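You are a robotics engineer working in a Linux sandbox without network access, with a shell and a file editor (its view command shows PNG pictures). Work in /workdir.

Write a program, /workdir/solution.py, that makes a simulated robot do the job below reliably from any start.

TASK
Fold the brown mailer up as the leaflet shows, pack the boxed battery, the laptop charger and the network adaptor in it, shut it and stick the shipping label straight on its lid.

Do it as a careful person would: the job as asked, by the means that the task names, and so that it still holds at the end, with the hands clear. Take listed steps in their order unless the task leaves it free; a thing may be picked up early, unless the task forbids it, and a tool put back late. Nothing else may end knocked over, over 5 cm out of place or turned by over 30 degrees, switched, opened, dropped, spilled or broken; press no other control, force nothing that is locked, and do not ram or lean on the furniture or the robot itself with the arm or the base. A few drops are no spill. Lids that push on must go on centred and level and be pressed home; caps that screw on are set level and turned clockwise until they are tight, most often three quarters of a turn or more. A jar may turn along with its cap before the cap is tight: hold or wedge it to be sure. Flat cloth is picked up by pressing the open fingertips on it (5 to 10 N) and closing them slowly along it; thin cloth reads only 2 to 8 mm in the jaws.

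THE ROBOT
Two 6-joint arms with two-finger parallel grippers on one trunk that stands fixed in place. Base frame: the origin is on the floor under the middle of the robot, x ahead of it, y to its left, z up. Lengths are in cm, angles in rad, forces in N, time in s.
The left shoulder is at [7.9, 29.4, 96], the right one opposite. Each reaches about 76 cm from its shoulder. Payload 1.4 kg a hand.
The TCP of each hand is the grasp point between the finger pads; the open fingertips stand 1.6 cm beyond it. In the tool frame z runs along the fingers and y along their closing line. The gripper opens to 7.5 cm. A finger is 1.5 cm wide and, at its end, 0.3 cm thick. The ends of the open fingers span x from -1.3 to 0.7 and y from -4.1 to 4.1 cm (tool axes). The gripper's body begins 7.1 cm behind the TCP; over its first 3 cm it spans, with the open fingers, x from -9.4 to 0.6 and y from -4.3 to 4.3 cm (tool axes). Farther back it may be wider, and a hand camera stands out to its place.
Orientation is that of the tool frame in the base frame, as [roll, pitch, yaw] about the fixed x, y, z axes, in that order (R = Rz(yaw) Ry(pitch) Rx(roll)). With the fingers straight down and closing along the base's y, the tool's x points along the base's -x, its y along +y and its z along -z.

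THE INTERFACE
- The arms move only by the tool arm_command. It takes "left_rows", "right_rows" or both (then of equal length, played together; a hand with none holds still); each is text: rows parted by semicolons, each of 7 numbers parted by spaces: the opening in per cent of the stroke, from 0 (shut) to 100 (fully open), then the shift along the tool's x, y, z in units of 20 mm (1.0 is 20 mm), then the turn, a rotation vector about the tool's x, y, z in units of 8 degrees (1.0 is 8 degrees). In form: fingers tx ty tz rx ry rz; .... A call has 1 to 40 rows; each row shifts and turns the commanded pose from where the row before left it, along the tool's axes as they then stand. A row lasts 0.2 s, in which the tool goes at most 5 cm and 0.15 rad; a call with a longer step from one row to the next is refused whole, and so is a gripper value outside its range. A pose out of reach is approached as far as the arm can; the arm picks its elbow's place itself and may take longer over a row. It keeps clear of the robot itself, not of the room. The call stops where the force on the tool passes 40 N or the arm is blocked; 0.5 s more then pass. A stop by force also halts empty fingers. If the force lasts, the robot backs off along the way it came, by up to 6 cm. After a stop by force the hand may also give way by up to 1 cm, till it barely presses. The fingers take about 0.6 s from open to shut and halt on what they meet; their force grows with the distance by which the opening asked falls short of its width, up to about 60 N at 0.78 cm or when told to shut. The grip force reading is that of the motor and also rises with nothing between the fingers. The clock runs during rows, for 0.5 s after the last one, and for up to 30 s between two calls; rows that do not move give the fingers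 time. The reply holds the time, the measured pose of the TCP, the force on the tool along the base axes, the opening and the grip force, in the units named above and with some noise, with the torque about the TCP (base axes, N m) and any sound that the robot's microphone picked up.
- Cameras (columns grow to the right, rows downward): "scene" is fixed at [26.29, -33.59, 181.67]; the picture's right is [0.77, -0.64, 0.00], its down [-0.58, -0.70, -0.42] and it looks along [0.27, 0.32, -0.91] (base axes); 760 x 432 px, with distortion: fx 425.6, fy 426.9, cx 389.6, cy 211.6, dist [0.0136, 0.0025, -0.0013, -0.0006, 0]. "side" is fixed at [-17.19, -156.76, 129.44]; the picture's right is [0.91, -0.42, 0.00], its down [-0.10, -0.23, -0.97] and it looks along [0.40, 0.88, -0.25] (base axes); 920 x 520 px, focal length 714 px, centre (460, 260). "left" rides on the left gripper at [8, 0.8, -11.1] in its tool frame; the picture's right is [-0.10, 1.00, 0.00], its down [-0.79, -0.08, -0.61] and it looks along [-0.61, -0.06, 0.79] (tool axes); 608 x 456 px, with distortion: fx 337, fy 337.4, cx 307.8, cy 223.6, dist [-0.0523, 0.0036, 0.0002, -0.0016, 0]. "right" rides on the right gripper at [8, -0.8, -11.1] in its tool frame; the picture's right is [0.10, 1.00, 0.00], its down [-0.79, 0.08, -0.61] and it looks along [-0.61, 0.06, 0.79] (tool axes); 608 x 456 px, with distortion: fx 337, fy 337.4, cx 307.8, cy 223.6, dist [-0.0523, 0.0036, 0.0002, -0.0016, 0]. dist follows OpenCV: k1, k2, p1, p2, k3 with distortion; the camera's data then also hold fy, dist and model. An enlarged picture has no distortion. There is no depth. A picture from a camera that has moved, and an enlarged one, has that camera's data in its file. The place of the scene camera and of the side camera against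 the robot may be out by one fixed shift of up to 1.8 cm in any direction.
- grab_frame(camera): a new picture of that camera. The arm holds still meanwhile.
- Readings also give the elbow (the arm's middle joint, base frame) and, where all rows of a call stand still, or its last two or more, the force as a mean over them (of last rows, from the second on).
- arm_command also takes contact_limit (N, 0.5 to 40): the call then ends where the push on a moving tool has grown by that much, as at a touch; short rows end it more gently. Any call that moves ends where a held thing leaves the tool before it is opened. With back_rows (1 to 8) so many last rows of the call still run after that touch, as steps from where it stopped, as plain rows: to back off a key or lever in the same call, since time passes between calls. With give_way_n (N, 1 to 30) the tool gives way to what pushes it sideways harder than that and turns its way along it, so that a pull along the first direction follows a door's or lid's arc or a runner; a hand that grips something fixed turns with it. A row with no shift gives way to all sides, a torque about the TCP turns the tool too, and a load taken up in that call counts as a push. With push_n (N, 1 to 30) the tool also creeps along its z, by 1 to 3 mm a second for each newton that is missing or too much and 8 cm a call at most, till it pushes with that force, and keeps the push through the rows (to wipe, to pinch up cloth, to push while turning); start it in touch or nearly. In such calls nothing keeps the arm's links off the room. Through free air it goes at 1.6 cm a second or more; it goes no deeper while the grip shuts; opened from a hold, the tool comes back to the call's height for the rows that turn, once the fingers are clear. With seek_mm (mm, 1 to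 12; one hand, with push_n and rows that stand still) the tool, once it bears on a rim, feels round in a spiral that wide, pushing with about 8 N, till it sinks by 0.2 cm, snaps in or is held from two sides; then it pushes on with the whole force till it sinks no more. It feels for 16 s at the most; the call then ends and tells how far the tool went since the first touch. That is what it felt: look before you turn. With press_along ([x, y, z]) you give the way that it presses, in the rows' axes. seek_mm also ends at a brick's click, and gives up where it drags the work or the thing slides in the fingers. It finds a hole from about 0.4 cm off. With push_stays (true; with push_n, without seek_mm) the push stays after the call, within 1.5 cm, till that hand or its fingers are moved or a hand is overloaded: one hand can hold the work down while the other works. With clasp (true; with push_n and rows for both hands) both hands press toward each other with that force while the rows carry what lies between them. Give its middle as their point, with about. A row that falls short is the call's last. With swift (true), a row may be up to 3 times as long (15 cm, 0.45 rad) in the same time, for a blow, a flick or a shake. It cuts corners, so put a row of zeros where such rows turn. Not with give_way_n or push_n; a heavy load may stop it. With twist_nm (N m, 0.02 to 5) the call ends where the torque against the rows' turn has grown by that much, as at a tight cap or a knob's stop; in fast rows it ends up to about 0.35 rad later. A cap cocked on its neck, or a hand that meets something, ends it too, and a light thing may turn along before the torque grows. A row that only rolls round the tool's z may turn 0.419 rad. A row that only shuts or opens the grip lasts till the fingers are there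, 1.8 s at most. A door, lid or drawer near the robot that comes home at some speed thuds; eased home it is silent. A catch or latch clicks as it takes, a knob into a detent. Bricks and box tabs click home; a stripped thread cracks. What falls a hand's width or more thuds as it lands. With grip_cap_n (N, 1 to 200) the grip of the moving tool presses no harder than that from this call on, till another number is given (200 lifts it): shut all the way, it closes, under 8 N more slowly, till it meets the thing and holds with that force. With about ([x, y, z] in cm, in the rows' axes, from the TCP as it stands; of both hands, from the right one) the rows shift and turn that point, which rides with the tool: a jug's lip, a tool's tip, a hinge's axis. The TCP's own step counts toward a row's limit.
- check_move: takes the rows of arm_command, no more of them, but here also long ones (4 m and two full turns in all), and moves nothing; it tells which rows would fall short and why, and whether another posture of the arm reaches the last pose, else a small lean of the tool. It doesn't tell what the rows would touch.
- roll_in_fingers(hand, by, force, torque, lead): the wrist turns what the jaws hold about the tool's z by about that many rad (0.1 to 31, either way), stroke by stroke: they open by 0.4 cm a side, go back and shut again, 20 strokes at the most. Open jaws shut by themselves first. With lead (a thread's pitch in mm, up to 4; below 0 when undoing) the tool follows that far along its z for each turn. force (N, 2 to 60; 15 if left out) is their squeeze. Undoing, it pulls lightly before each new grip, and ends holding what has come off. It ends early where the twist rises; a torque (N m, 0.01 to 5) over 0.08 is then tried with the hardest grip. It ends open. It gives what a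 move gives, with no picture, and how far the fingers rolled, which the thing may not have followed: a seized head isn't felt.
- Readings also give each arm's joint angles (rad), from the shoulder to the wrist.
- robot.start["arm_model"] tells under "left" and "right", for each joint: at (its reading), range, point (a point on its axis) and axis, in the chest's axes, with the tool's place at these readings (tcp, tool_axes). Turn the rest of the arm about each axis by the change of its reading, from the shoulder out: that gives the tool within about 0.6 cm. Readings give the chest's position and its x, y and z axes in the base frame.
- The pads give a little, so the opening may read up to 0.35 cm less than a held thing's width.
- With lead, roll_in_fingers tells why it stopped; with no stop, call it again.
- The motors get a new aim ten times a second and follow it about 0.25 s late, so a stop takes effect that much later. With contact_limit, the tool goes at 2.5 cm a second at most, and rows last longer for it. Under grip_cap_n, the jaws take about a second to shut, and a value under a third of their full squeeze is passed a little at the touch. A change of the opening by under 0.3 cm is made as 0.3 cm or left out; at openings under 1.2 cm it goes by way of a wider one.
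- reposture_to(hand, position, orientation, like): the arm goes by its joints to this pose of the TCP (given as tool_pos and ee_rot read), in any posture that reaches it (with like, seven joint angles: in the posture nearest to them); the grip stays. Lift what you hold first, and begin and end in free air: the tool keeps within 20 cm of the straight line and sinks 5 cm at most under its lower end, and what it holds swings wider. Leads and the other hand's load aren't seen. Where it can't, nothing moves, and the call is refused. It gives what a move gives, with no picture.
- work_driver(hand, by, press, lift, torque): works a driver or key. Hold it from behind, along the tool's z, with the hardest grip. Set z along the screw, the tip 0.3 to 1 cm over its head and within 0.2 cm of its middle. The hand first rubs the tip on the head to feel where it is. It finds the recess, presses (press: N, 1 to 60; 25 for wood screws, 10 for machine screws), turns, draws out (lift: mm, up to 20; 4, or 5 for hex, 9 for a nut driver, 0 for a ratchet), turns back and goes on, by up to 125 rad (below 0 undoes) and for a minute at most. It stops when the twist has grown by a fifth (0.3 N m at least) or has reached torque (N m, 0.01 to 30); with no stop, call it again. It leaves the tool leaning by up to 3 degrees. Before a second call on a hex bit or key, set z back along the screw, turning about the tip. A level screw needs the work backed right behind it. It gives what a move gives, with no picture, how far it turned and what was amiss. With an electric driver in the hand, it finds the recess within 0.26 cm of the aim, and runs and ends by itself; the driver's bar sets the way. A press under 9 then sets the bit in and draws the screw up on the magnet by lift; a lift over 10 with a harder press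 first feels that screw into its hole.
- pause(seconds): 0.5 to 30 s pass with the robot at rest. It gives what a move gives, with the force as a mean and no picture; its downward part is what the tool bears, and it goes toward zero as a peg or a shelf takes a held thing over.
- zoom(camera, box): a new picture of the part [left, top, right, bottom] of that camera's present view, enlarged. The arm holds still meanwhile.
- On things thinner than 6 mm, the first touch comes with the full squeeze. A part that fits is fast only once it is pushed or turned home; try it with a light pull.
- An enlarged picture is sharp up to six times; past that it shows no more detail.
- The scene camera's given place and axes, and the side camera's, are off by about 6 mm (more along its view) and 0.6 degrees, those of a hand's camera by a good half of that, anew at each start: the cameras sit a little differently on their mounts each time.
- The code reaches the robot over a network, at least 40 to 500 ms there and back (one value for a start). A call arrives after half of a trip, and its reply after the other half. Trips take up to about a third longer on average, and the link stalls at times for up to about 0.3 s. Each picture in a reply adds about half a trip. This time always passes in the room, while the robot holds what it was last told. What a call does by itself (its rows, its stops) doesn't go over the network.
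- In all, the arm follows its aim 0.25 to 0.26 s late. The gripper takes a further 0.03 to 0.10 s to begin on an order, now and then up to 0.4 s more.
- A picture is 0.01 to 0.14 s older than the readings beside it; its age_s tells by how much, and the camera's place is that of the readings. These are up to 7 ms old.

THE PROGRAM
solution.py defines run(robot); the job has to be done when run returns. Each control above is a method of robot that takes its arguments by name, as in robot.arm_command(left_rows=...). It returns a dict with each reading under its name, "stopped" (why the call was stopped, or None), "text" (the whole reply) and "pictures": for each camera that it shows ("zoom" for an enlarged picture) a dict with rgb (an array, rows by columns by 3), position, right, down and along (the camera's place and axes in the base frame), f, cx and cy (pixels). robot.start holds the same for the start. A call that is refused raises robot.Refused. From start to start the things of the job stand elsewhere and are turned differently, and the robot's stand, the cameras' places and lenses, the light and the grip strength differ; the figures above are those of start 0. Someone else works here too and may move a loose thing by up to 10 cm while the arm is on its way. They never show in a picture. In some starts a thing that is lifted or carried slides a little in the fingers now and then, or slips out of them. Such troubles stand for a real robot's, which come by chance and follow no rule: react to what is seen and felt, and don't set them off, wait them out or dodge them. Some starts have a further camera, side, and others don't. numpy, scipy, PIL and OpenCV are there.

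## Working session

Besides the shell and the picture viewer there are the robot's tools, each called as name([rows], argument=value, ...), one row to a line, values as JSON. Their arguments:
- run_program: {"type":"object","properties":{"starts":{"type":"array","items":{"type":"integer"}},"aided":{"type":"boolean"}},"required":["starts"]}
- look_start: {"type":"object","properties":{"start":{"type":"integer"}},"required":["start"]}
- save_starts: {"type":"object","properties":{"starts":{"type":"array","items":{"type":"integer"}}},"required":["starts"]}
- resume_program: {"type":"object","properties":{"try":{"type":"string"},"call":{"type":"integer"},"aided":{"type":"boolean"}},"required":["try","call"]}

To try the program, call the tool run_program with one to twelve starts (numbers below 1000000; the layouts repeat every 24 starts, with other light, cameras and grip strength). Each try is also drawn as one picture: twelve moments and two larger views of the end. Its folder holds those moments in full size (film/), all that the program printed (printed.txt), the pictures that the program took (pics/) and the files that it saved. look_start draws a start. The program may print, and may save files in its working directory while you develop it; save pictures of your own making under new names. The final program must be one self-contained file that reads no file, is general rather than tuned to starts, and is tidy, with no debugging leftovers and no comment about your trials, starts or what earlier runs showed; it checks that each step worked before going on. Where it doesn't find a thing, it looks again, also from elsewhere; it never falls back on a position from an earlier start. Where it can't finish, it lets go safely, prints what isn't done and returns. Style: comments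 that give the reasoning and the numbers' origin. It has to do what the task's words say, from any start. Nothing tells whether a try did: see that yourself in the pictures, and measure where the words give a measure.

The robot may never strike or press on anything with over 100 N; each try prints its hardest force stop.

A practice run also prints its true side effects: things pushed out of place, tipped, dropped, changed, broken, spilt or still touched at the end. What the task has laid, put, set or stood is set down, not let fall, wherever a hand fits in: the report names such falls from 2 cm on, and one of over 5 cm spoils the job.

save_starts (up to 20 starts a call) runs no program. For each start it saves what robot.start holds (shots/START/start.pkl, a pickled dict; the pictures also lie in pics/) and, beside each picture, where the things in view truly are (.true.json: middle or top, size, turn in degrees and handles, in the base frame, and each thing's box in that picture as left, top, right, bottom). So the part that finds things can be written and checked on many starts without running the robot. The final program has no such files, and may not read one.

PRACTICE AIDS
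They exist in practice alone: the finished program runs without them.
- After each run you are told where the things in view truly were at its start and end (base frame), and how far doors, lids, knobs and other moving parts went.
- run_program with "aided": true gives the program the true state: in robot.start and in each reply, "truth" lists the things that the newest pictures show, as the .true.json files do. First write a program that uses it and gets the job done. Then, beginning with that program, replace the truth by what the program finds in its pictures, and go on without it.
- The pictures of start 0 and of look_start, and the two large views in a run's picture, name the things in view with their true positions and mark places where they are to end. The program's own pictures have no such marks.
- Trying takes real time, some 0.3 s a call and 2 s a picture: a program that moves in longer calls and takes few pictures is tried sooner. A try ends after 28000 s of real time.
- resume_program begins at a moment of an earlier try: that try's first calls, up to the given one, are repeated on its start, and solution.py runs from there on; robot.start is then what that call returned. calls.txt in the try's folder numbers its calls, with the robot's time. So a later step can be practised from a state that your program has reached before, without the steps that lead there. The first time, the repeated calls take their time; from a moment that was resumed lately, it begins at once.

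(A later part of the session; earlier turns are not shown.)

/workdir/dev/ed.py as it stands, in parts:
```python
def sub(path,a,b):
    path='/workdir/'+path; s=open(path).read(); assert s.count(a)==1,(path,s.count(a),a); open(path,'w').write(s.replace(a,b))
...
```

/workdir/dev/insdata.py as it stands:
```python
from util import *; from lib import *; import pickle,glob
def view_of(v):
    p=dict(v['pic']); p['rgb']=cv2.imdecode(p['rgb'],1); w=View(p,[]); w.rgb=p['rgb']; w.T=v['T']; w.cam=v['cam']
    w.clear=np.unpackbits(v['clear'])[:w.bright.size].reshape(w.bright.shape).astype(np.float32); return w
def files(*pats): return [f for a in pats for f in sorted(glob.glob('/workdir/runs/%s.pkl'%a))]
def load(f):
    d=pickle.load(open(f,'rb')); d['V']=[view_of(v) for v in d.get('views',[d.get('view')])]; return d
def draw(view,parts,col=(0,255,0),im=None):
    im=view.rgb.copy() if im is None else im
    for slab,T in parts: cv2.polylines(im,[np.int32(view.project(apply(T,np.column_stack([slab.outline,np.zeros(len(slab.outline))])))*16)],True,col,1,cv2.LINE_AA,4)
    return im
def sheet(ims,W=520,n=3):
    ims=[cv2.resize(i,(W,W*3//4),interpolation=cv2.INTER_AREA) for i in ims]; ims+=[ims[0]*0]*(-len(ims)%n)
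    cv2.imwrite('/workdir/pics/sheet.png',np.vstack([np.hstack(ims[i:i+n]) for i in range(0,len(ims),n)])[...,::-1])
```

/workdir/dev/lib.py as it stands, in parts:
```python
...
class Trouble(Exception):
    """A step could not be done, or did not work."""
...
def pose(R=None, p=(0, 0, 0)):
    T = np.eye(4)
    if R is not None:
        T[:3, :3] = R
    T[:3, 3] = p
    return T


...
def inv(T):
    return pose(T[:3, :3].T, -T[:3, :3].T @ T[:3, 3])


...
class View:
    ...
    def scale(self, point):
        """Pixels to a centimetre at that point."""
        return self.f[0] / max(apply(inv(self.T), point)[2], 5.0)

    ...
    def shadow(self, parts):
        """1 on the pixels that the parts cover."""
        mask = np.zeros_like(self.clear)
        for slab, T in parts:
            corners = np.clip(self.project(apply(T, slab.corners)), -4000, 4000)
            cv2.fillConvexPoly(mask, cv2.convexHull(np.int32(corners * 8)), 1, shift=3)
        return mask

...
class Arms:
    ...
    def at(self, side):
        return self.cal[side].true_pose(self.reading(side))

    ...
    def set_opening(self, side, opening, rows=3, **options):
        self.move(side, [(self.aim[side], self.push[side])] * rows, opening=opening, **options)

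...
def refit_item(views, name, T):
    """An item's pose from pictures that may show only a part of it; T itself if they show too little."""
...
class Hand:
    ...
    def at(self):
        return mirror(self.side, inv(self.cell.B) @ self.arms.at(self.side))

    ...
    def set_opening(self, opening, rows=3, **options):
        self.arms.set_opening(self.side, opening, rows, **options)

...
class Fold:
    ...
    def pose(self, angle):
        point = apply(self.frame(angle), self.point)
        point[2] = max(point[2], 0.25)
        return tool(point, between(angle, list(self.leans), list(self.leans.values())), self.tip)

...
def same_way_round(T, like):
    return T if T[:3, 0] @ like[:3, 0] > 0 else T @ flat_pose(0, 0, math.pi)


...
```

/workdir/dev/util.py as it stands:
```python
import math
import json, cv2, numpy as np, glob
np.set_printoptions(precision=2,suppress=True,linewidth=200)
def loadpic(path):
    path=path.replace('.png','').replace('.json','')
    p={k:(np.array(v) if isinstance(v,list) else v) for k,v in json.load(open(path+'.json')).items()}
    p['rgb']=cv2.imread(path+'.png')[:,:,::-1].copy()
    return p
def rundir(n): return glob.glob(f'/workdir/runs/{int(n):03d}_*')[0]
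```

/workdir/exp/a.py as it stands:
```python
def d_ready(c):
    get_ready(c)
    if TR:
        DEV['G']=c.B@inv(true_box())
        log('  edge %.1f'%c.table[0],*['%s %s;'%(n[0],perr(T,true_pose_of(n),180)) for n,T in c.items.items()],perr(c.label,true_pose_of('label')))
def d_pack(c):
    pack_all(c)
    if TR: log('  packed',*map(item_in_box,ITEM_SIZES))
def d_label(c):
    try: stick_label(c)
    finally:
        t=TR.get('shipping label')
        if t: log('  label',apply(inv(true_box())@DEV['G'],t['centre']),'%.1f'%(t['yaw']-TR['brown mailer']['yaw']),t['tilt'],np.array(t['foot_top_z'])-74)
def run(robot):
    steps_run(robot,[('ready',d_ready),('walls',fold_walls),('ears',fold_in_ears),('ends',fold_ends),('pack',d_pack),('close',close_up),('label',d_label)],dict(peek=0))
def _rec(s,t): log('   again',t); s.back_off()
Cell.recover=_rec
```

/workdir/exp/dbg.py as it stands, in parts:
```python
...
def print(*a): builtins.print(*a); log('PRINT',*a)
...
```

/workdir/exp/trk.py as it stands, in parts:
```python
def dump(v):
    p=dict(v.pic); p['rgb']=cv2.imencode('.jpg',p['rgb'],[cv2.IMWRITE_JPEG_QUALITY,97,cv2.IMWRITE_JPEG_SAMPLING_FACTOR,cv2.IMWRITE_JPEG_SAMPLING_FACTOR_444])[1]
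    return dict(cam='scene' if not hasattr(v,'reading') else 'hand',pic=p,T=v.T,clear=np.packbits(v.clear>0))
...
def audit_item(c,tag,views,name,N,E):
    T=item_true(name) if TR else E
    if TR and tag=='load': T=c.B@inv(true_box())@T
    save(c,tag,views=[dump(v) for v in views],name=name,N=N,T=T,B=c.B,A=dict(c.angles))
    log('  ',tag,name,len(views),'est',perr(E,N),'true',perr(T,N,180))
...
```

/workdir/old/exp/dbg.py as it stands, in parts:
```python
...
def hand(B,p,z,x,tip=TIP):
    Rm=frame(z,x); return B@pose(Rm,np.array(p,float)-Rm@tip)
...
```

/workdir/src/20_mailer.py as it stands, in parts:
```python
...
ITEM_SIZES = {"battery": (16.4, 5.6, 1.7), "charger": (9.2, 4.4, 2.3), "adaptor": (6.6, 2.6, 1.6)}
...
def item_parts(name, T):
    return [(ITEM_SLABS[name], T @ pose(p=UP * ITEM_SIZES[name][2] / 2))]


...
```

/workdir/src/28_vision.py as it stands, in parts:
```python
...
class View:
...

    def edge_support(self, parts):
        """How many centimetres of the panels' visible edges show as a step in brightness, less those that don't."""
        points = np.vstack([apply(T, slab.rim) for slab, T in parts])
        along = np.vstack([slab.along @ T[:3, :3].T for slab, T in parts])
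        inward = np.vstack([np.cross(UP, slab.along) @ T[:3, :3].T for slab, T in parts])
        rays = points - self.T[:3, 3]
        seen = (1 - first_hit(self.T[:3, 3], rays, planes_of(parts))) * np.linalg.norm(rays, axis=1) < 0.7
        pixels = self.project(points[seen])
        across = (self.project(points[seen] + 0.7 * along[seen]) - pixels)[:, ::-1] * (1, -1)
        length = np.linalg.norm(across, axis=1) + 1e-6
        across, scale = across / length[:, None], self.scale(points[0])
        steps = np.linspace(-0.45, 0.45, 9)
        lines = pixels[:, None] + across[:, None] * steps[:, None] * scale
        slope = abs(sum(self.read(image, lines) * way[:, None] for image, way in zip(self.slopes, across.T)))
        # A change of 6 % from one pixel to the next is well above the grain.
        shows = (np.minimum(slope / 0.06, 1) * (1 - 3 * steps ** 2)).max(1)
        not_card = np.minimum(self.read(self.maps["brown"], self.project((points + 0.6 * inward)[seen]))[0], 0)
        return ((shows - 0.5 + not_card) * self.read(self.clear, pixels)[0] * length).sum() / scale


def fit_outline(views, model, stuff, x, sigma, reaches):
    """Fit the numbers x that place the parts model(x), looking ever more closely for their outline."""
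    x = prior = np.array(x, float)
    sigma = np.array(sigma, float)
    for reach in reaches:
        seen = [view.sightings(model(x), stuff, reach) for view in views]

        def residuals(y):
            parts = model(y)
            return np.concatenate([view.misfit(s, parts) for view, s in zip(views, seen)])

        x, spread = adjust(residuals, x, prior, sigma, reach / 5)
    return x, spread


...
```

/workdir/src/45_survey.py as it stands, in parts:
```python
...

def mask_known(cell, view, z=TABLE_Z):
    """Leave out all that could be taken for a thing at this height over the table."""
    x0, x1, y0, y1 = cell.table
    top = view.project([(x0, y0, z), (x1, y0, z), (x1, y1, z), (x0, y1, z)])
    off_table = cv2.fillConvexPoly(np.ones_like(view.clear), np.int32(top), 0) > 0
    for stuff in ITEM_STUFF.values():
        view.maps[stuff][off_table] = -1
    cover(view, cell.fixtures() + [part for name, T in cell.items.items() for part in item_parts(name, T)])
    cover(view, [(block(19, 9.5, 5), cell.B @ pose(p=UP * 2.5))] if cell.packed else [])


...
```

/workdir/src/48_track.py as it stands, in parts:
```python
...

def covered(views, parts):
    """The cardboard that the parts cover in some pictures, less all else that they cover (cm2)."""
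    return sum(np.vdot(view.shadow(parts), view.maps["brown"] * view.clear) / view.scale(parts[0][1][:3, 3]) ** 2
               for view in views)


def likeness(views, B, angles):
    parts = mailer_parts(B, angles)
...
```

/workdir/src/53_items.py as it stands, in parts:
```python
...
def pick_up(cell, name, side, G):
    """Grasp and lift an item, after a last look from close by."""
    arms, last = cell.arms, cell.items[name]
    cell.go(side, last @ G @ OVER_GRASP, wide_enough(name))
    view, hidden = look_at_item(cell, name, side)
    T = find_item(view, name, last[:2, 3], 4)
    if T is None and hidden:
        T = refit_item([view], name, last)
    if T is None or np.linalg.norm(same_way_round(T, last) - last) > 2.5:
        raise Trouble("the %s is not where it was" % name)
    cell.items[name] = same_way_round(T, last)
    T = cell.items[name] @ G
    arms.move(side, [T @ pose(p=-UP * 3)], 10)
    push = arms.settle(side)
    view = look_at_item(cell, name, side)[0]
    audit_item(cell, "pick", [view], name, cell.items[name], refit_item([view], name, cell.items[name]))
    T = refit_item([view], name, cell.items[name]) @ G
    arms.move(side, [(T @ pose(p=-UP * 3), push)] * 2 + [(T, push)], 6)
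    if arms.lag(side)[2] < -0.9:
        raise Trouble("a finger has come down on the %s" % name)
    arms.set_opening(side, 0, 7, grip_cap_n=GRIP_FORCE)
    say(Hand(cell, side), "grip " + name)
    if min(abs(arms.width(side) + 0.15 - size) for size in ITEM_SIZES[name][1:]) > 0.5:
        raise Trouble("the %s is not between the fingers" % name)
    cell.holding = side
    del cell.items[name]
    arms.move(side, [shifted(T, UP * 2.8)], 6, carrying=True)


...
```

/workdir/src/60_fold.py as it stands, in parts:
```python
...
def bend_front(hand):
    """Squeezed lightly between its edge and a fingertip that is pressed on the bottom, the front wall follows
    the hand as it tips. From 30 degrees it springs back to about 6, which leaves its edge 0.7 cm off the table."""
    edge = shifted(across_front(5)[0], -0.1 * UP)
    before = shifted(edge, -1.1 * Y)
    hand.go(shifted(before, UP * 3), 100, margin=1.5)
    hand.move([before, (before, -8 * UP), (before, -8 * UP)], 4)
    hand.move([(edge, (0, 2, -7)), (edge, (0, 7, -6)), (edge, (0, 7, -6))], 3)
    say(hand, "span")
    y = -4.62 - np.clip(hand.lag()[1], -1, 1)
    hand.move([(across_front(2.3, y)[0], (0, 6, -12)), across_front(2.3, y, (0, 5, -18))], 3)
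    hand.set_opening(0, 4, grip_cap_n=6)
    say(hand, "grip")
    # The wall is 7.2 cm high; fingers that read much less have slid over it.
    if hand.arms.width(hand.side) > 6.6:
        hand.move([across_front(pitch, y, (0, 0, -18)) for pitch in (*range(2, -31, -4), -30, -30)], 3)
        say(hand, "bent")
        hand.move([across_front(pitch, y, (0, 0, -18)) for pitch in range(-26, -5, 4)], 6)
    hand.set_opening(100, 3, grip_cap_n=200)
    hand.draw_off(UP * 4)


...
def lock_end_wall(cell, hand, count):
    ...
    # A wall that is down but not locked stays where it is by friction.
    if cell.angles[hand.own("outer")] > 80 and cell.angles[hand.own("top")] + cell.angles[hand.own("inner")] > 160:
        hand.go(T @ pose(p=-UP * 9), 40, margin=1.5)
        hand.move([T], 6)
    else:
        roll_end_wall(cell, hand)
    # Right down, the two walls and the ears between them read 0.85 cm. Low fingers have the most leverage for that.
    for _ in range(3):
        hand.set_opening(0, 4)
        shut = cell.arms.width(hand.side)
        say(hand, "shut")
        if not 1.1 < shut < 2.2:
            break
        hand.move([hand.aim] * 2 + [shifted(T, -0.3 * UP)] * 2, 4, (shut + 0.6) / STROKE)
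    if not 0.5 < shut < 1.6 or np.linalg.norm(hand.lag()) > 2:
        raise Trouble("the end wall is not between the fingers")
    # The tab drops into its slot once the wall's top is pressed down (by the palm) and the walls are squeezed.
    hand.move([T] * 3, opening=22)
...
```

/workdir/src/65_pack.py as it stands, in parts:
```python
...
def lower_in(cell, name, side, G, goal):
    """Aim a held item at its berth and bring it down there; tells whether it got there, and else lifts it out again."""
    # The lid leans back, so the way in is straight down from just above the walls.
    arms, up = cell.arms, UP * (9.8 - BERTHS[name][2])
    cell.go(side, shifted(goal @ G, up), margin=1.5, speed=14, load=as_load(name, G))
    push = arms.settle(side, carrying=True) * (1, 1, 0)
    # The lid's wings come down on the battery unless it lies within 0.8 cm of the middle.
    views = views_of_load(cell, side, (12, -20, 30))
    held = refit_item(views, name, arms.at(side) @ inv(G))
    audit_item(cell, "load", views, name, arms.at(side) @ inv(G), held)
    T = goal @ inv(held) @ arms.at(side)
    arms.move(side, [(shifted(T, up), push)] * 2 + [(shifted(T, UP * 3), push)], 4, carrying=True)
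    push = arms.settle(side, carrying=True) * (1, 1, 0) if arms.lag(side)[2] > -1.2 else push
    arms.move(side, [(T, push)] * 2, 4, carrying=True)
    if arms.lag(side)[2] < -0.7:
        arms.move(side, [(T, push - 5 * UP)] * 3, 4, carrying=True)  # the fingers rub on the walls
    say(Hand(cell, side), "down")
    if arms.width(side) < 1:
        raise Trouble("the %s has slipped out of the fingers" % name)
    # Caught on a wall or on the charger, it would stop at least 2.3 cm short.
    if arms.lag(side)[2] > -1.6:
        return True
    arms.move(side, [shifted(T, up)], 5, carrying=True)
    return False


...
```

```bash
cd /workdir; for s in 96 97 98 99 100 101 104 105 106 110 111 116; do echo "$s: $(sed -n '1,/== ends/p' runs/172_start$s/log.txt | grep -E '^    (grip [a-z]+ [lr]|under|shut)|^==' | sed -E 's/^ +shut (.).* w([0-9.]+).*/\1\2/; s/^ +under (.).*/U\1/; s/^ +grip ([a-z])[a-z]+ (.).*/g\2/; s/^== (.).*/|/' | tr '\n' ' ')"; done; sed -n 210,243p src/60_fold.py; grep -n "def set_opening" -A12 src/30_motion.py src/50_hand.py; for s in 98 111 110 99; do grep -E "^    (rolled|shut) l" runs/172_start$s/log.txt | cut -c1-190; done
```

```text
96: | Ur | | gr Ur gl Ul l2.27 l1.93 l1.61 l0.88 r0.84 | 
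97: | gl Ul | | gr gr Ur gl Ul l2.14 l1.70 l0.89 r1.56 r0.84 | 
98: | gl Ul | gl gr | Ur Ul l0.86 r0.84 | 
99: | Ul | | Ur Ul l0.86 r0.82 | 
100: | gr Ur | | Ur gl gl Ul l2.18 l2.27 l0.90 r1.75 r0.86 | 
101: | Ul | | gr Ur gl gl Ul l2.13 l2.30 l0.88 r1.74 r0.86 | 
104: | gl Ul | | Ur Ul gl l2.13 l2.16 l1.84 l1.84 l1.24 l0.89 r1.46 r0.84 | 
105: | gr Ul | | gr Ur Ul l0.87 r0.87 | 
106: | gl Ur | | gr Ur gl Ul l2.15 l2.07 l1.66 l0.85 r1.70 r0.85 | 
110: | Ur | | gr Ur Ul l0.84 r0.84 | 
111: | gl gl Ul | gr | Ur Ul l0.84 r0.84 | 
116: | gl gl Ul | | Ur gl Ul l1.70 l0.86 r0.84 | 


def lid_needs(side):
    return [(side, T) for T in (shifted(on_lid(0), WAY_OFF["lid"]), on_lid(0, 83))]


def pinch(hand, panel="front", angle=88):
    """Take hold of the front wall or the lid, stand that wall at an angle, and press the mailer on the table with it."""
    cell, wall = hand.cell, "front" if panel == "front" else "back"
    if (cell.pinching, cell.pinched) != (hand.side, panel):
        unpinch(cell)
        T = on_front_wall(cell.angles[wall]) if panel == "front" else on_lid(cell.angles["lid"], cell.angles[wall])
        hand.check_reach(T)
        hand.go(shifted(T, WAY_OFF[panel]), 55, margin=1.5)
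        hand.move([T], 10)
        hand.set_opening(0, 4, grip_cap_n=200)
        cell.pinching, cell.pinched = hand.side, panel
        if not 0.1 < cell.arms.width(hand.side) < 0.5:
            raise Trouble("the %s is not between the fingers" % panel)
    elif abs(cell.angles[wall] - angle) < 2.5:
        return
    held, force = (on_front_wall(angle), 15) if panel == "front" else (on_lid(0, angle), 10)
    hand.move([(held, cell.arms.push[hand.side][2] * UP), (held, -force * UP)], 8)
    cell.angles.update({wall: angle, "lid": cell.angles["lid"] * (panel == "front")})


def unpinch(cell):
    if cell.pinching:
        hand, cell.pinching = Hand(cell, cell.pinching), None
        hand.move([hand.aim])
        hand.set_opening(45)
        hand.leave(WAY_OFF[cell.pinched])
        inspect(cell, ["front"] if cell.pinched == "front" else ["back", "lid"])

src/30_motion.py:180:    def set_opening(self, side, opening, rows=3, **options):
src/30_motion.py-181-        self.move(side, [(self.aim[side], self.push[side])] * rows, opening=opening, **options)
src/30_motion.py-182-
src/30_motion.py-183-    def settle(self, side, **options):
src/30_motion.py-184-        """Take out the arm's sag and the lag from its friction; gives the push that does it."""
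src/30_motion.py-185-        for _ in range(2):
src/30_motion.py-186-            lag, J = self.lag(side), jacobian(side, solve_arm(side, self.aim[side])[0])[:3]
src/30_motion.py-187-            give = 100 * J / STIFFNESS @ J.T + 0.1 * np.eye(3)  # cm/N, with a floor that keeps the push small
src/30_motion.py-188-            if np.linalg.norm(lag) > 0.15:
src/30_motion.py-189-                self.move(side, [(self.aim[side], self.push[side][:3] + np.linalg.solve(give, lag))] * 2, **options)
src/30_motion.py-190-        return self.push[side][:3]
src/30_motion.py-191-
src/30_motion.py-192-    def balls(self, side):
--
src/50_hand.py:82:    def set_opening(self, opening, rows=3, **options):
src/50_hand.py-83-        self.arms.set_opening(self.side, opening, rows, **options)
src/50_hand.py-84-
src/50_hand.py-85-    def draw_off(self, step, speed=12):
src/50_hand.py-86-        """Take the push off, then step away."""
src/50_hand.py-87-        self.move([self.aim, shifted(self.aim, step)], speed)
src/50_hand.py-88-
src/50_hand.py-89-    def leave(self, step):
src/50_hand.py-90-        self.draw_off(step)
src/50_hand.py-91-        self.cell.go_home(self.side)
src/50_hand.py-92-
src/50_hand.py-93-    def press(self, T, force, opening=0, above=UP * 4):
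src/50_hand.py-94-        """Hold the card down on the table with the fingertips."""
    rolled l [9.2 1.7 5.7] lag [-0.2  0.7  0.7] F [ 1. -0. -1.] w7.49 | -0.2 -0.4 -1.8  f89 b85 lfe89 rfe87 lbe95 rbe96 lo88 ro44 lt92 li12
    shut l [10.2  2.8  2.8] lag [-0.2 -0.3 -0.2] F [-0.  0. -1.] w0.86 | -0.2 -0.4 -1.8  f89 b85 lfe90 rfe87 lbe90 rbe96 lo90 ro44 lt70 li110
    rolled l [9.3 1.8 5.8] lag [-0.3  0.6  0.6] F [ 1.  0. -2.] w7.50 | 0.1 0.0 -0.3  f88 b83 lfe89 rfe89 lbe89 rbe95 lo88 ro45 lt90 li12
    shut l [10.1  2.7  3.1] lag [-0.1 -0.2 -0.5] F [-1.  2. -4.] w0.84 | 0.0 0.1 -0.3  f87 b83 lfe90 rfe89 lbe90 rbe95 lo90 ro45 lt69 li111
    rolled l [9.4 1.5 5.8] lag [-0.4  0.9  0.7] F [-0.  2. -3.] w7.49 | -0.2 -0.3 -0.0  f88 b87 lfe89 rfe90 lbe90 rbe98 lo87 ro43 lt94 li11
    shut l [10.1  2.5  2.7] lag [-0.1 -0.  -0.2] F [-0.  1. -2.] w0.84 | -0.2 -0.3 -1.0  f88 b87 lfe90 rfe90 lbe90 rbe98 lo90 ro43 lt70 li110
    rolled l [8.9 1.6 5.8] lag [0.1 0.8 0.6] F [ 2. -0. -0.] w7.49 | -0.1 -0.1 1.3  f89 b86 lfe89 rfe92 lbe94 rbe95 lo88 ro42 lt90 li11
    shut l [10.1  2.5  2.9] lag [-0.1 -0.  -0.4] F [-1.  5. -7.] w0.86 | -0.0 -0.1 1.3  f88 b86 lfe90 rfe92 lbe90 rbe95 lo90 ro42 lt69 li111
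```

```bash
cd /workdir; cp -r src old/src_ctx25a; python3 build.py exp/dbg.py exp/trk.py exp/a.py >/dev/null; grep -n "ITEM_SIZES =" -A3 src/20_mailer.py; cat > /tmp/m1.py <<'E'
from insdata import *
import sys
from multiprocessing import Pool
def miss(views,name,T):
    parts=item_parts(name,T); out=[]
    for v in views:
        s=v.shadow(parts)*v.clear/v.scale(T[:3,3])**2
        out.append((s.sum(),np.vdot(s,v.maps['thing']<0)))
    return np.sum(out,0)
def one(f):
    try: d=load(f)
    except Exception as e: return None
    name,N,T=d['name'],d['N'],same_way_round(d['T'],d['N'])
    E=refit_item(d['V'],name,N)
    r=[miss(d['V'],name,E)]
    err=[(inv(T)@E)[0,3]]
    for s in (-6,-3,3,6):
        E=refit_item(d['V'],name,N@pose(p=X*s)); r.append(miss(d['V'],name,E)); err.append((inv(T)@E)[0,3])
    return f,name,np.array(r),np.array(err)
if __name__=='__main__':
    fs=files('1[5-7]*/'+sys.argv[1]+'_*')
    R=[r for r in Pool(2).map(one,fs) if r]
    pickle.dump(R,open('/tmp/m1_%s.pkl'%sys.argv[1],'wb'))
    np.set_printoptions(precision=2,suppress=True,linewidth=200)
    for name in ITEM_SIZES:
        Q=[r for r in R if r[1]==name]; print(name,len(Q))
        a=np.array([r[2] for r in Q]); e=np.array([r[3] for r in Q]); sh=a[...,1]/(a[...,0]+1e-3)
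        print('  nominal area',np.percentile(a[:,0,0],(0,10,50,100)),'miss',np.percentile(a[:,0,1],(50,90,97,100)),'share',np.percentile(sh[:,0],(50,90,97,100)))
        for i in np.argsort(-sh[:,0])[:4]: print('    ',Q[i][0][14:],a[i,0],e[i,0].round(1))
        for k,s in enumerate((-6,-3,3,6),1):
            bad=abs(e[:,k])>1
            if bad.any(): print('  shift',s,'bad',bad.sum(),'miss',np.percentile(a[bad,k,1],(0,10,50)),'share',np.percentile(sh[bad,k],(0,10,50)))
E
time dev/py /tmp/m1.py load; time dev/py /tmp/m1.py pick
```

```text
71:ITEM_SIZES = {"battery": (16.4, 5.6, 1.7), "charger": (9.2, 4.4, 2.3), "adaptor": (6.6, 2.6, 1.6)}
72-ITEM_SLABS = {name: block(*size) for name, size in ITEM_SIZES.items()}
73-# The label's frame lies in its middle; it juts out from the feeder toward -Y, as far as the peel edge.
74-LABEL = block(7.6, 7.6, 0.04)
battery 32
  nominal area [18.78 44.61 57.49 93.18] miss [ 2.13  4.45  8.09 31.6 ] share [0.04 0.08 0.14 0.69]
     172_start105/load_0544.pkl [45.49 31.6 ] 7.2
     172_start99/load_0448.pkl [64.48  6.32] -0.4
     154_start28/load_0484.pkl [50.72  4.49] 0.1
     172_start98/load_0497.pkl [58.42  4.47] 0.3
  shift -6 bad 31 miss [19.63 21.69 34.28] share [0.44 0.47 0.56]
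  shift -3 bad 31 miss [ 7.35  9.29 13.78] share [0.11 0.19 0.3 ]
  shift 3 bad 32 miss [ 0.95  7.84 19.11] share [0.03 0.15 0.35]
  shift 6 bad 32 miss [ 0.46 20.16 56.33] share [0.03 0.42 0.6 ]
charger 32
  nominal area [10.4  15.25 17.59 29.82] miss [2.83 5.17 6.98 7.66] share [0.17 0.26 0.28 0.37]
     172_start99/load_0476.pkl [20.72  7.66] -0.3
     153_start41/load_0604.pkl [25.66  6.93] 0.0
     172_start105/load_0596.pkl [18.38  4.9 ] 0.4
     153_start46/load_0585.pkl [14.17  3.64] 1.1
  shift -6 bad 32 miss [ 0.    1.42 18.  ] share [0.   0.35 0.62]
  shift -3 bad 32 miss [0.   1.77 8.91] share [0.   0.26 0.5 ]
  shift 3 bad 32 miss [ 1.42  2.06 17.44] share [0.09 0.25 0.59]
  shift 6 bad 32 miss [ 1.06  1.82 32.83] share [0.27 0.35 0.7 ]
adaptor 31
  nominal area [ 0.    7.38  7.89 11.11] miss [0.95 3.83 4.25 5.58] share [0.11 0.52 0.56 0.67]
     154_start25/load_0618.pkl [8.31 5.58] 0.6
     154_start27/load_0620.pkl [7.44 4.11] 0.3
     172_start116/load_0579.pkl [7.73 4.04] -0.4
     154_start40/load_0588.pkl [7.42 3.83] -0.2
  shift -6 bad 31 miss [ 6.66  7.98 17.26] share [0.6  0.71 0.88]
  shift -3 bad 31 miss [1.27 2.49 8.97] share [0.35 0.53 0.79]
  shift 3 bad 31 miss [0.   2.78 9.03] share [0.   0.6  0.79]
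  shift 6 bad 31 miss [ 0.35  8.64 17.25] share [0.68 0.77 0.9 ]
battery 67
  nominal area [ 85.62  88.16  93.2  100.58] miss [ 0.59  1.58 20.   87.06] share [0.01 0.02 0.21 0.93]
     172_start96/pick_0067.pkl [93.45 87.06] -1.0
     154_start63/pick_0430.pkl [95.01 63.18] 5.8
     172_start105/pick_0532.pkl [95.54 19.12] 7.4
     154_start63/pick_0620.pkl [94.53  2.74] -0.8
  shift -6 bad 65 miss [0.  0.  0.5] share [0.   0.   0.01]
  shift -3 bad 67 miss [0.   0.   0.76] share [0.   0.   0.01]
  shift 3 bad 67 miss [0.   0.05 5.3 ] share [0.   0.   0.06]
  shift 6 bad 67 miss [0.   0.03 9.28] share [0.   0.   0.12]
charger 77
  nominal area [34.51 44.97 48.76 52.92] miss [ 8.12 11.37 13.18 49.45] share [0.16 0.24 0.32 1.  ]
     172_start100/pick_0346.pkl [49.45 49.45] -0.3
     153_start41/pick_0082.pkl [48.92 42.99] 4.9
     153_start45/pick_0513.pkl [34.51 11.2 ] -0.8
     153_start44/pick_0215.pkl [45.27 13.47] 0.4
  shift -6 bad 77 miss [ 7.21 13.1  16.99] share [0.2  0.39 0.5 ]
  shift -3 bad 77 miss [ 6.29  7.71 18.65] share [0.14 0.19 0.39]
  shift 3 bad 77 miss [ 0.54  8.16 14.72] share [0.02 0.18 0.31]
  shift 6 bad 77 miss [ 0.49 13.97 18.41] share [0.02 0.37 0.5 ]
adaptor 67
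  nominal area [13.08 15.26 17.81 20.54] miss [ 2.62  4.64  4.87 19.27] share [0.15 0.25 0.28 1.  ]
     172_start97/pick_0302.pkl [19.27 19.27] 5.0
     154_start27/pick_0610.pkl [15.71  4.64] 0.0
     172_start116/pick_0569.pkl [15.91  4.41] 0.1
     154_start67/pick_0359.pkl [17.81  4.85] 0.2
  shift -6 bad 66 miss [ 4.06  8.51 10.17] share [0.32 0.65 0.77]
  shift -3 bad 67 miss [2.25 4.61 7.53] share [0.15 0.3  0.43]
  shift 3 bad 65 miss [2.31 5.02 7.64] share [0.16 0.36 0.44]
  shift 6 bad 67 miss [ 6.91  8.88 12.01] share [0.53 0.68 0.81]
real	0m8.213s
user	0m12.712s
sys	0m1.408s

real	0m10.564s
user	0m16.590s
sys	0m2.177s
```

```bash
cd /workdir; cat > /tmp/m2.py <<'E'
from insdata import *
import sys
from multiprocessing import Pool
def filled(views,name,T):
    parts=item_parts(name,T)
    return sum(np.vdot(v.shadow(parts)*v.clear,v.maps['thing'])/v.scale(T[:3,3])**2 for v in views)
def bare(views,name,T,b=70):
    parts=item_parts(name,T)
    return sum(np.vdot(v.shadow(parts)*v.clear,(v.maps['thing']<-0.5)&(v.bright>b))/v.scale(T[:3,3])**2 for v in views)
def one(f):
    try: d=load(f)
    except Exception as e: return None
    name,N,T,V=d['name'],d['N'],same_way_round(d['T'],d['N']),d['V']
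    r=[]; h=int(ITEM_SIZES[name][0]/2)
    for s in (0,-0.8*h,-2.8,2.8,0.8*h):
        near=refit_item(V,name,N@pose(p=X*s))
        far=refit_item(V,name,max((near@pose(p=X*s) for s in range(-h,h+1)),key=lambda T: filled(V,name,T)))
        r.append(((inv(T)@near)[0,3],(inv(T)@far)[0,3],filled(V,name,far)-filled(V,name,near),bare(V,name,near),bare(V,name,near,0),bare(V,name,far)))
    return f,name,np.array(r)
if __name__=='__main__':
    fs=files('1[5-7]*/'+sys.argv[1]+'_*')
    R=[r for r in Pool(2).map(one,fs) if r]
    np.set_printoptions(precision=1,suppress=True,linewidth=200)
    for name in ITEM_SIZES:
        Q=[r for r in R if r[1]==name]; print(name,len(Q))
        a=np.array([r[2] for r in Q])
        print('  nominal gain',np.percentile(a[:,0,2],(50,90,97,100)),'bare',np.percentile(a[:,0,3],(50,90,95,100)),np.percentile(a[:,0,4],(50,90,95,100)))
        for i in np.argsort(-a[:,0,2])[:3]: print('    ',Q[i][0][14:],a[i,0])
        for i in np.argsort(-a[:,0,3])[:4]: print('   b',Q[i][0][14:],a[i,0])
        for k in range(1,5):
            bad=abs(a[:,k,0])>1
            if bad.any(): print('  shift',k,'bad',bad.sum(),'far ok',(abs(a[bad,k,1])<1).sum(),'gain',np.percentile(a[bad,k,2],(0,10,50)),'bare',np.percentile(a[bad,k,3],(0,10,50)))
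E
time dev/py /tmp/m2.py load; time dev/py /tmp/m2.py pick
```

```text
battery 32
  nominal gain [ 0.1  0.5  4.9 58.1] bare [0.4 1.6 1.8 4.2] [ 1.6  3.9  4.7 31.5]
     172_start105/load_0544.pkl [ 7.2  0.2 58.1  4.2 31.5  5.1]
     154_start28/load_0484.pkl [0.1 0.1 0.9 0.3 4.  0.2]
     172_start101/load_0558.pkl [0.3 0.2 0.6 1.7 2.9 1.8]
   b 172_start105/load_0544.pkl [ 7.2  0.2 58.1  4.2 31.5  5.1]
   b 172_start116/load_0520.pkl [0.2 0.2 0.  1.9 2.1 1.8]
   b 172_start101/load_0558.pkl [0.3 0.2 0.6 1.7 2.9 1.8]
   b 172_start111/load_0583.pkl [-0.2 -0.2  0.4  1.7  1.7  1.4]
  shift 1 bad 31 far ok 31 gain [19.3 49.7 65.8] bare [17.6 22.8 31.7]
  shift 2 bad 31 far ok 31 gain [15.8 19.  27. ] bare [ 0.1  5.2 11. ]
  shift 3 bad 32 far ok 31 gain [13.8 18.3 30.6] bare [ 0.   5.  12.7]
  shift 4 bad 32 far ok 31 gain [33.8 51.6 83.2] bare [ 0.  21.1 48.1]
charger 32
  nominal gain [0.5 1.  1.8 2.2] bare [0.2 1.4 2.8 3. ] [2.  4.5 5.8 7.2]
     172_start106/load_0663.pkl [-0.1 -0.9  2.2  0.   1.5  0. ]
     172_start98/load_0532.pkl [0.2 0.5 1.7 0.1 2.5 0. ]
     153_start46/load_0585.pkl [1.1 0.  1.7 0.  3.3 1.9]
   b 172_start104/load_0649.pkl [-0.1 -0.1  0.   3.   4.3  3. ]
   b 172_start111/load_0619.pkl [ 0.2  0.2 -0.   2.8  5.5  2.8]
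   b 172_start99/load_0476.pkl [-0.3 -0.3  0.3  2.7  7.2  2.8]
   b 153_start44/load_0526.pkl [0.1 0.1 0.3 1.5 3.2 1.5]
  shift 1 bad 32 far ok 32 gain [ 3.2  6.3 13.2] bare [0.  0.  4.5]
  shift 2 bad 30 far ok 29 gain [ 3.1  5.9 12.5] bare [0.  0.  4.4]
  shift 3 bad 32 far ok 32 gain [ 2.1  7.4 16.3] bare [0.  0.3 5.6]
  shift 4 bad 32 far ok 31 gain [ 2.1  9.  17.8] bare [0.  0.4 6.9]
adaptor 31
  nominal gain [0.  1.9 2.2 2.4] bare [0.5 1.  1.1 1.5] [0.7 3.6 3.8 5.4]
     154_start25/load_0618.pkl [ 0.6 -0.4  2.4  0.7  5.4  0.2]
     154_start27/load_0620.pkl [ 0.3 -0.7  2.2  1.1  3.8  0.7]
     172_start116/load_0579.pkl [-0.4  0.6  2.   1.5  3.8  1.2]
   b 172_start116/load_0579.pkl [-0.4  0.6  2.   1.5  3.8  1.2]
   b 154_start27/load_0620.pkl [ 0.3 -0.7  2.2  1.1  3.8  0.7]
   b 154_start40/load_0588.pkl [-0.2  0.8  1.7  1.   3.6  0.5]
   b 153_start26/load_0588.pkl [-0.4 -1.4  1.1  1.   2.6  0.7]
  shift 1 bad 29 far ok 26 gain [0.1 3.2 6.9] bare [0.  0.  1.8]
  shift 2 bad 31 far ok 27 gain [0.8 4.1 8.6] bare [0.  0.2 2.1]
  shift 3 bad 30 far ok 28 gain [3.9 7.2 9.1] bare [0.1 1.6 2.5]
  shift 4 bad 29 far ok 25 gain [2.8 5.9 8. ] bare [0.  1.3 2. ]
battery 67
  nominal gain [ 1.1  2.6  4.3 90.4] bare [ 0.2  0.7  0.9 65.3] [ 0.3  1.2  2.  86.7]
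     154_start63/pick_0430.pkl [ 5.8 -0.2 90.4 35.4 62.9  0.4]
     172_start96/pick_0067.pkl [-1.   7.  57.1 65.3 86.7 17.7]
     154_start59/pick_0210.pkl [-0.2 -0.6  3.2  0.   0.   0. ]
   b 172_start96/pick_0067.pkl [-1.   7.  57.1 65.3 86.7 17.7]
   b 154_start63/pick_0430.pkl [ 5.8 -0.2 90.4 35.4 62.9  0.4]
   b 172_start105/pick_0532.pkl [ 7.4  8.4  2.8 10.1 19.  13. ]
   b 168_start25/pick_0065.pkl [-0.2 -0.2  0.6  0.9  1.3  1. ]
  shift 1 bad 65 far ok 63 gain [16.6 35.3 51.3] bare [0.  0.  0.2]
  shift 2 bad 67 far ok 64 gain [-0.9  4.6 24.3] bare [0.  0.  0.3]
  shift 3 bad 67 far ok 65 gain [-7.6 -0.1  9.2] bare [0.  0.  4.3]
  shift 4 bad 67 far ok 62 gain [16.6 21.5 39.7] bare [0.  0.  9.3]
charger 77
  nominal gain [ 0.8  5.8  8.3 17. ] bare [ 1.9  3.5  4.1 27.1] [ 6.1  9.4 10.1 49.5]
     153_start45/pick_0513.pkl [-0.8  1.4 17.   4.  10.   0. ]
     153_start41/pick_0082.pkl [ 4.9  0.9 15.4 15.3 42.2 11.8]
     154_start29/pick_0525.pkl [ 0.  -1.4  8.3  0.9 10.3  4.4]
   b 172_start100/pick_0346.pkl [-0.3 -4.3  7.9 27.1 49.5 33.8]
   b 153_start41/pick_0082.pkl [ 4.9  0.9 15.4 15.3 42.2 11.8]
   b 153_start42/pick_0579.pkl [-0.6 -0.5  0.9  5.8 10.4  5.2]
   b 172_start111/pick_0111.pkl [ 0.4 -0.4  5.9  4.5  9.3  3.7]
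  shift 1 bad 77 far ok 70 gain [-1.6  3.  25.6] bare [ 0.3  6.7 12.6]
  shift 2 bad 77 far ok 69 gain [-3.7  2.5 24.3] bare [ 0.3  5.8 13.1]
  shift 3 bad 76 far ok 67 gain [-0.1  2.1 19. ] bare [0.  3.9 9.6]
  shift 4 bad 77 far ok 71 gain [-0.1  4.3 20.7] bare [ 0.   4.8 10.3]
adaptor 67
  nominal gain [0.  2.4 3.  3.7] bare [ 1.7  2.3  2.6 13.9] [ 2.2  4.3  4.4 19.3]
     154_start27/pick_0610.pkl [ 0.  -1.6  3.7  1.2  4.2  1.9]
     154_start67/pick_0359.pkl [ 0.2 -0.8  3.1  0.1  4.4  1.3]
     154_start40/pick_0577.pkl [0.4 1.3 3.  2.  4.4 1.6]
   b 172_start97/pick_0302.pkl [ 5.   2.1  1.6 13.9 19.3 10.8]
   b 154_start27/pick_0584.pkl [-0.3 -0.8  1.3  3.2  3.9  1.8]
   b 151_start19/pick_0083.pkl [ 0.2 -0.5  2.3  2.8  4.5  1.9]
   b 154_start40/pick_0083.pkl [-0.   0.7  2.3  2.7  4.4  2.1]
  shift 1 bad 62 far ok 49 gain [-0.4  0.1  6.2] bare [0.  1.1 3.9]
  shift 2 bad 65 far ok 56 gain [-0.2  4.5  7.2] bare [0.  1.9 4.9]
  shift 3 bad 65 far ok 59 gain [-0.1  6.  10.5] bare [1.3 3.7 5.5]
  shift 4 bad 62 far ok 51 gain [-0.1  5.3  7.2] bare [1.1 3.3 4.8]
real	0m11.664s
user	0m19.778s
sys	0m1.183s

real	0m15.672s
user	0m27.602s
sys	0m1.783s
```

```bash
cd /workdir; sed -n '/def back_off/,$p' src/40_cell.py; cat src/90_run.py; sed -n '/^def until/,$p' src/50_hand.py
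```

```text
    def back_off(self):
        """After trouble: let go of everything, and draw both hands out along their fingers and away.
        The hand that holds the mailer goes last, since sprung card may cling to the other one."""
        order, self.pinching = sorted(SIDES, key=lambda side: side == self.pinching), None
        for side in order:
            for _ in range(3):
                try:
                    if self.holding == side:
                        self.holding, T = None, self.arms.aim[side]
                        if self.arms.width(side) > 1:
                            down = UP * (TABLE_Z + 0.7 - apply(T, TIP)[2])
                            self.arms.move(side, [shifted(T, down)], 3, contact_limit=12)
                    if self.arms.aim[side][2, 3] < TABLE_Z + 21:
                        self.arms.move(side, [self.arms.at(side)], 6)
                        if self.arms.width(side) > 0.15:
                            self.arms.set_opening(side, min(self.arms.width(side) / STROKE + 15, 100))
                        T = self.arms.aim[side]
                        self.arms.move(side, [shifted(T, -T[:3, 2] * 3), shifted(T, UP * 2 - T[:3, 2] * 8)], 6)
                    self.go_home(side)
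                    break
                except Trouble:
                    continue
        self.angles["bottom"] = max(self.angles["back"], 0) * self.lid_lies_flat()

    def recover(self, trouble):
        print("Setback: %s." % trouble)
        self.back_off()

    def lid_lies_flat(self):
        """Let go, the mailer rests on its lid, the heavier half, until the back wall stands at some 45 degrees."""
        return self.angles["back"] < 45


# ---------------------------------------------------------------------------
# The job
# ---------------------------------------------------------------------------
def get_ready(cell):
    for tries_left in (2, 1, 0):
        try:
            look_round(cell)
            calibrate(cell)
            # With the scene camera put right, everything is measured again.
            return look_round(cell)
        except Trouble as trouble:
            if not tries_left:
                raise
            cell.recover(trouble)


def fold_ends(cell):
    # A locked end makes the mailer too stiff to get under the other one, so both are raised first.
    for side in ("right", "left"):
        raise_end(cell, Hand(cell, side))
    for side in ("left", "right"):
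        roll_end(cell, Hand(cell, side))
    # With their ears caught at both ends, the long walls stand upright for good.
    cell.locked.update(UPRIGHT)
    cell.angles.update(UPRIGHT, lid=cell.angles["lid"] + cell.angles["back"] - UPRIGHT["back"])


def pack_all(cell):
    open_wide(cell)
    for name in BERTHS:
        pack(cell, name)


STEPS = {"find the things": get_ready, "fold up the front and back walls": fold_walls, "fold in the ears": fold_in_ears,
         "fold and lock the end walls": fold_ends, "pack the three items": pack_all, "shut the mailer": close_up,
         "stick on the label": stick_label}


def run(robot):
    cell, todo = Cell(robot), list(STEPS)
    try:
        while todo:
            STEPS[todo[0]](cell)
            print("Done: %s." % todo.pop(0))
    except (Trouble, robot.Refused) as trouble:
        print("Stopped: %s. Not done: %s." % (trouble, "; ".join(todo)))
        cell.back_off()
def until(cell, what, done, attempt, look, tries=3):
    """Do a step, look at what came of it, and do it again if need be."""
    for count in range(tries):
        try:
            if count and cell.needs:
                make_room(cell, cell.needs)
            attempt(count)
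        except Trouble as trouble:
            cell.recover(trouble)
            inspect(cell, ["front", "back", "lid"])
        look()
        if done():
            return
        print("Still to do: %s." % what)
    raise Trouble("could not " + what)


def fold_until(cell, what, least, others, attempt):
    """The same for a step that has to leave some creases at no less than some angles, and may move others."""
    until(cell, what, lambda: all(cell.angles[name] >= angle for name, angle in least.items()), attempt,
          lambda: inspect(cell, [*least, *others]), 4)
```

```bash
cd /workdir; cat > /tmp/e.py <<'E'
from ed import *
sub('/workdir/src/60_fold.py','''        hand.set_opening(0, 4)
        shut =''','''        hand.set_opening(0, 4, grip_cap_n=FULL_GRIP)
        shut =''')
sub('/workdir/src/60_fold.py','hand.set_opening(100, 3, grip_cap_n=200)','hand.set_opening(100, 3, grip_cap_n=FULL_GRIP)')
sub('/workdir/src/60_fold.py','hand.set_opening(0, 4, grip_cap_n=200)','hand.set_opening(0, 4, grip_cap_n=FULL_GRIP)')
sub('/workdir/src/80_label.py','grip_cap_n=200','grip_cap_n=FULL_GRIP')
sub('/workdir/src/28_vision.py','''    def edge_support(self, parts):''','''    def area(self, parts, image):
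        """The sum of an image over all that the parts cover (cm2)."""
        return np.vdot(self.shadow(parts), image * self.clear) / self.scale(parts[0][1][:3, 3]) ** 2

    def edge_support(self, parts):''')
sub('/workdir/src/48_track.py','''def covered(views, parts):
    """The cardboard that the parts cover in some pictures, less all else that they cover (cm2)."""
    return sum(np.vdot(view.shadow(parts), view.maps["brown"] * view.clear) / view.scale(parts[0][1][:3, 3]) ** 2
               for view in views)


''','')
sub('/workdir/src/28_vision.py','''def fit_outline(views''','''def covered(views, parts, stuff="brown"):
    """The stuff that the parts cover in some pictures, less all else that they cover (cm2)."""
    return sum(view.area(parts, view.maps[stuff]) for view in views)


def fit_outline(views''')
sub('/workdir/src/45_survey.py','''def mask_known(''','''def find_load(views, name, T):
    """The same for an item in the fingers. They may hold it anywhere along its sides, which look alike all the way."""
    def worth(place):
        return covered(views, item_parts(name, place), "thing")

    near, half = refit_item(views, name, T), int(ITEM_SIZES[name][0] / 2)
    far = refit_item(views, name, max((near @ pose(p=X * step) for step in range(-half, half + 1)), key=worth))
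    # Blurred edges alone make a difference of up to some 2 cm2.
    return far if worth(far) > worth(near) + 3 else near


def mask_known(''')
sub('/workdir/src/65_pack.py','held = refit_item(views, name, arms.at(side) @ inv(G))','held = find_load(views, name, arms.at(side) @ inv(G))')
sub('/workdir/src/53_items.py','''    audit_item(cell, "pick", [view], name, cell.items[name], refit_item([view], name, cell.items[name]))
    T = refit_item([view], name, cell.items[name]) @ G
''','''    seen = refit_item([view], name, cell.items[name])
    audit_item(cell, "pick", [view], name, cell.items[name], seen)
    # Table or cardboard where the item should be means that it has been moved; only its dark parts could pass for them.
    if view.area(item_parts(name, seen), (view.maps["thing"] < -0.5) & (view.bright > 70)) > 8:
        raise Trouble("the %s has been moved" % name)
    T = seen @ G
''')
E
cd dev; PYTHONPATH=. python3 /tmp/e.py; cd ..; grep -n "^STROKE" -B3 -A3 src/*; for s in 100 104 116; do echo "## $s"; grep -B3 -A4 "Still to do: fold in" runs/172_start$s/log.txt | cut -c1-150; done; sed -n '/^def ear_fold/,/^def behind_end_wall/p' src/60_fold.py; for r in 153 154 172; do echo $r; grep -hE "^  see .* [lr]be" runs/${r}_*/log.txt | grep -oE "[lr]be-?[0-9]+(/[0-9]+)?" | tr '\n' ' '; echo; done
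```

```text
src/30_motion.py-6-# ---------------------------------------------------------------------------
src/30_motion.py-7-STIFFNESS = np.array([80.0, 80.0, 80.0, 10.0, 10.0, 10.0])  # N m/rad, from the tool's give against the table
src/30_motion.py-8-TIP = np.array([0.0, 0.0, 1.6])
src/30_motion.py:9:STROKE = 0.075  # cm of opening for one per cent
src/30_motion.py-10-NO_PUSH = np.zeros(6)
src/30_motion.py-11-LEVERS = np.array([45.0, 45.0, 35.0, 22.0, 18.0, 12.0])  # about how many cm the hand goes for a radian of each joint
src/30_motion.py-12-
## 100
  see 241 f83
    apex r [9.4 5.4 2.5] lag [-1.8 -2.5 -0.3] F [-7.  1. -1.] w0.00
  see 259 rbe23
PRINT Still to do: fold in the right back ear.
    apex r [7.7 4.  3.1] lag [-0.  -0.9 -0.7] F [-3.  3. -1.] w0.00
  see 274 rbe95
   place 38.6 0.5 -93 -> 40.5 0.0 -89
  see 287 b78 l3
## 104
  see 217 f81
    apex l [9.5 5.5 3.4] lag [-1.8 -2.6 -1.2] F [-10.   3.  -4.] w0.00
  see 235 lbe35
PRINT Still to do: fold in the left back ear.
    apex l [8.  4.2 3.7] lag [-0.3 -1.2 -1.3] F [-6.  4. -3.] w0.00
  see 250 lbe101
   place 35.9 -2.9 -94 -> 37.5 12.5 -82
  see 263 b80 l1
## 116
  see 260 b85 l1
    apex r [9.3 5.4 2.6] lag [-1.6 -2.4 -0.3] F [-6.  0. -1.] w0.00
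  see 278 rbe32
PRINT Still to do: fold in the right back ear.
    apex r [7.6 4.  3.2] lag [ 0.  -0.9 -0.8] F [-2.  2. -1.] w0.00
  see 293 rbe90
  see 306 b82 l-1
    apex r [ 7.9 -3.1  2.4] lag [ 0.2  0.6 -0.3] F [-2. -1. -1.] w0.00
def ear_fold(wall, angle=88):
    y, lean = (-6.8, (-58, 15, -10)) if wall == "front" else (6.8, (-55, 35, -30))
    return Fold("right %s ear" % wall, "right %s ear" % wall, (13.1, y, -0.6), {0: lean}, 9, {wall: angle})


def fold_ear(cell, hand, wall, count):
    # Past upright a wall would lower its ear onto the flat end wall, where it jams. By the lid it is held less surely.
    pinch(hand.other, *(("front", 88 - 4 * count) if wall == "front" else ("lid", 85 - 4 * count)))
    name = hand.own(wall + " ear")
    fold, first = ear_fold(wall, cell.angles[wall]), min(cell.angles[name] - 25, 45)
    hand.go(shifted(fold.pose(first), (3, 0, 1)), 0, margin=1.5)
    last = 138 if wall == "front" else 148  # the back wall gives way a little
    hand.move(fold.sweep((first, 0), (first + 45, 1), (90, 1), (last, 1 + 0.5 * count)), 6)
    cell.arms.wait(3)
    say(hand, "apex")
    hand.move(fold.sweep((last, 1), (65, 0)), 10)
    cell.angles[name] = 85
    hand.leave((6, 0, 3))


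def ear_needs(side, wall):
    fold = ear_fold(wall)
    held = [(OTHER[side], on_front_wall(88))] if wall == "front" else lid_needs(OTHER[side])
    return held + [(side, shifted(fold.pose(-35), (3, 0, 1))), (side, fold.pose(138))]


def fold_in_ears(cell):
    for side, wall in (("left", "front"), ("left", "back"), ("right", "back"), ("right", "front")):
        hand = Hand(cell, side)
        make_room(cell, ear_needs(side, wall), OTHER[side])
        fold_until(cell, "fold in the %s %s ear" % (side, wall), {hand.own(wall + " ear"): 60}, [],
                   lambda n: fold_ear(cell, hand, wall, n))


def behind_end_wall(outer, roll, y, lean=(-52, 20, -8), force=0.0, opening=0):
153
lbe-17 rbe-10 lbe73 rbe90 lbe-12 rbe-7 lbe-17 rbe-11 lbe74 rbe30 rbe91 lbe-18 rbe-9 lbe83/74 rbe88 lbe-21 rbe-10 lbe86 rbe75 lbe-16 rbe-10 lbe86 rbe85/78 lbe-17 rbe-10 lbe81 rbe90 lbe-11 rbe-17 lbe96/90 rbe71 rbe71/87 lbe-18 rbe-11 lbe79 rbe90 lbe-17 rbe-9 lbe75 rbe85 
154
lbe-11 rbe-19 lbe77 rbe91 lbe-14 rbe-9 lbe80 rbe85 lbe-18 rbe-9 lbe75 rbe95/90 lbe-10 rbe-19 lbe81 rbe85 lbe-16 rbe-10 lbe76 rbe85/78 lbe-15 rbe-10 lbe90 rbe80 lbe-13 rbe-9 lbe85 rbe85 lbe-17 rbe-9 lbe78/72 rbe83 lbe-16 rbe-12 lbe85 rbe84 lbe-19 rbe-11 lbe90/84 rbe77/70 lbe-17 rbe-11 lbe85 rbe86 lbe-15 rbe-8 lbe90 rbe90 
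172
lbe-14 rbe-22 lbe90/84 rbe23 rbe95 lbe-16 rbe-9 lbe91 rbe95 lbe-18 rbe-9 lbe35 lbe101 rbe96 lbe-19 rbe-10 lbe94 rbe101/96 lbe-10 rbe-13 lbe95 rbe85 lbe-10 rbe-17 lbe94 rbe101 lbe-18 rbe-10 lbe85 rbe97 lbe-17 rbe-11 lbe81 rbe32 rbe90 lbe-10 rbe-19 lbe85 rbe95 lbe-16 rbe-9 lbe90 rbe86 lbe-17 rbe-10 lbe96 rbe102/96 lbe-20 rbe-11 lbe96 rbe95 Traceback (most recent call last):
  File "/tmp/e.py", line 2, in <module>
    sub('/workdir/src/60_fold.py','''        hand.set_opening(0, 4)
    ~~~^^^^^^^^^^^^^^^^^^^^^^^^^^^^^^^^^^^^^^^^^^^^^^^^^^^^^^^^^^^^
            shut =''','''        hand.set_opening(0, 4, grip_cap_n=FULL_GRIP)
            ^^^^^^^^^^^^^^^^^^^^^^^^^^^^^^^^^^^^^^^^^^^^^^^^^^^^^^^^^^^^^^^^^
            shut =''')
            ^^^^^^^^^^
  File "/workdir/dev/ed.py", line 2, in sub
    path='/workdir/'+path; s=open(path).read(); assert s.count(a)==1,(path,s.count(a),a); open(path,'w').write(s.replace(a,b))
                             ~~~~^^^^^^
FileNotFoundError: [Errno 2] No such file or directory: '/workdir//workdir/src/60_fold.py'
```

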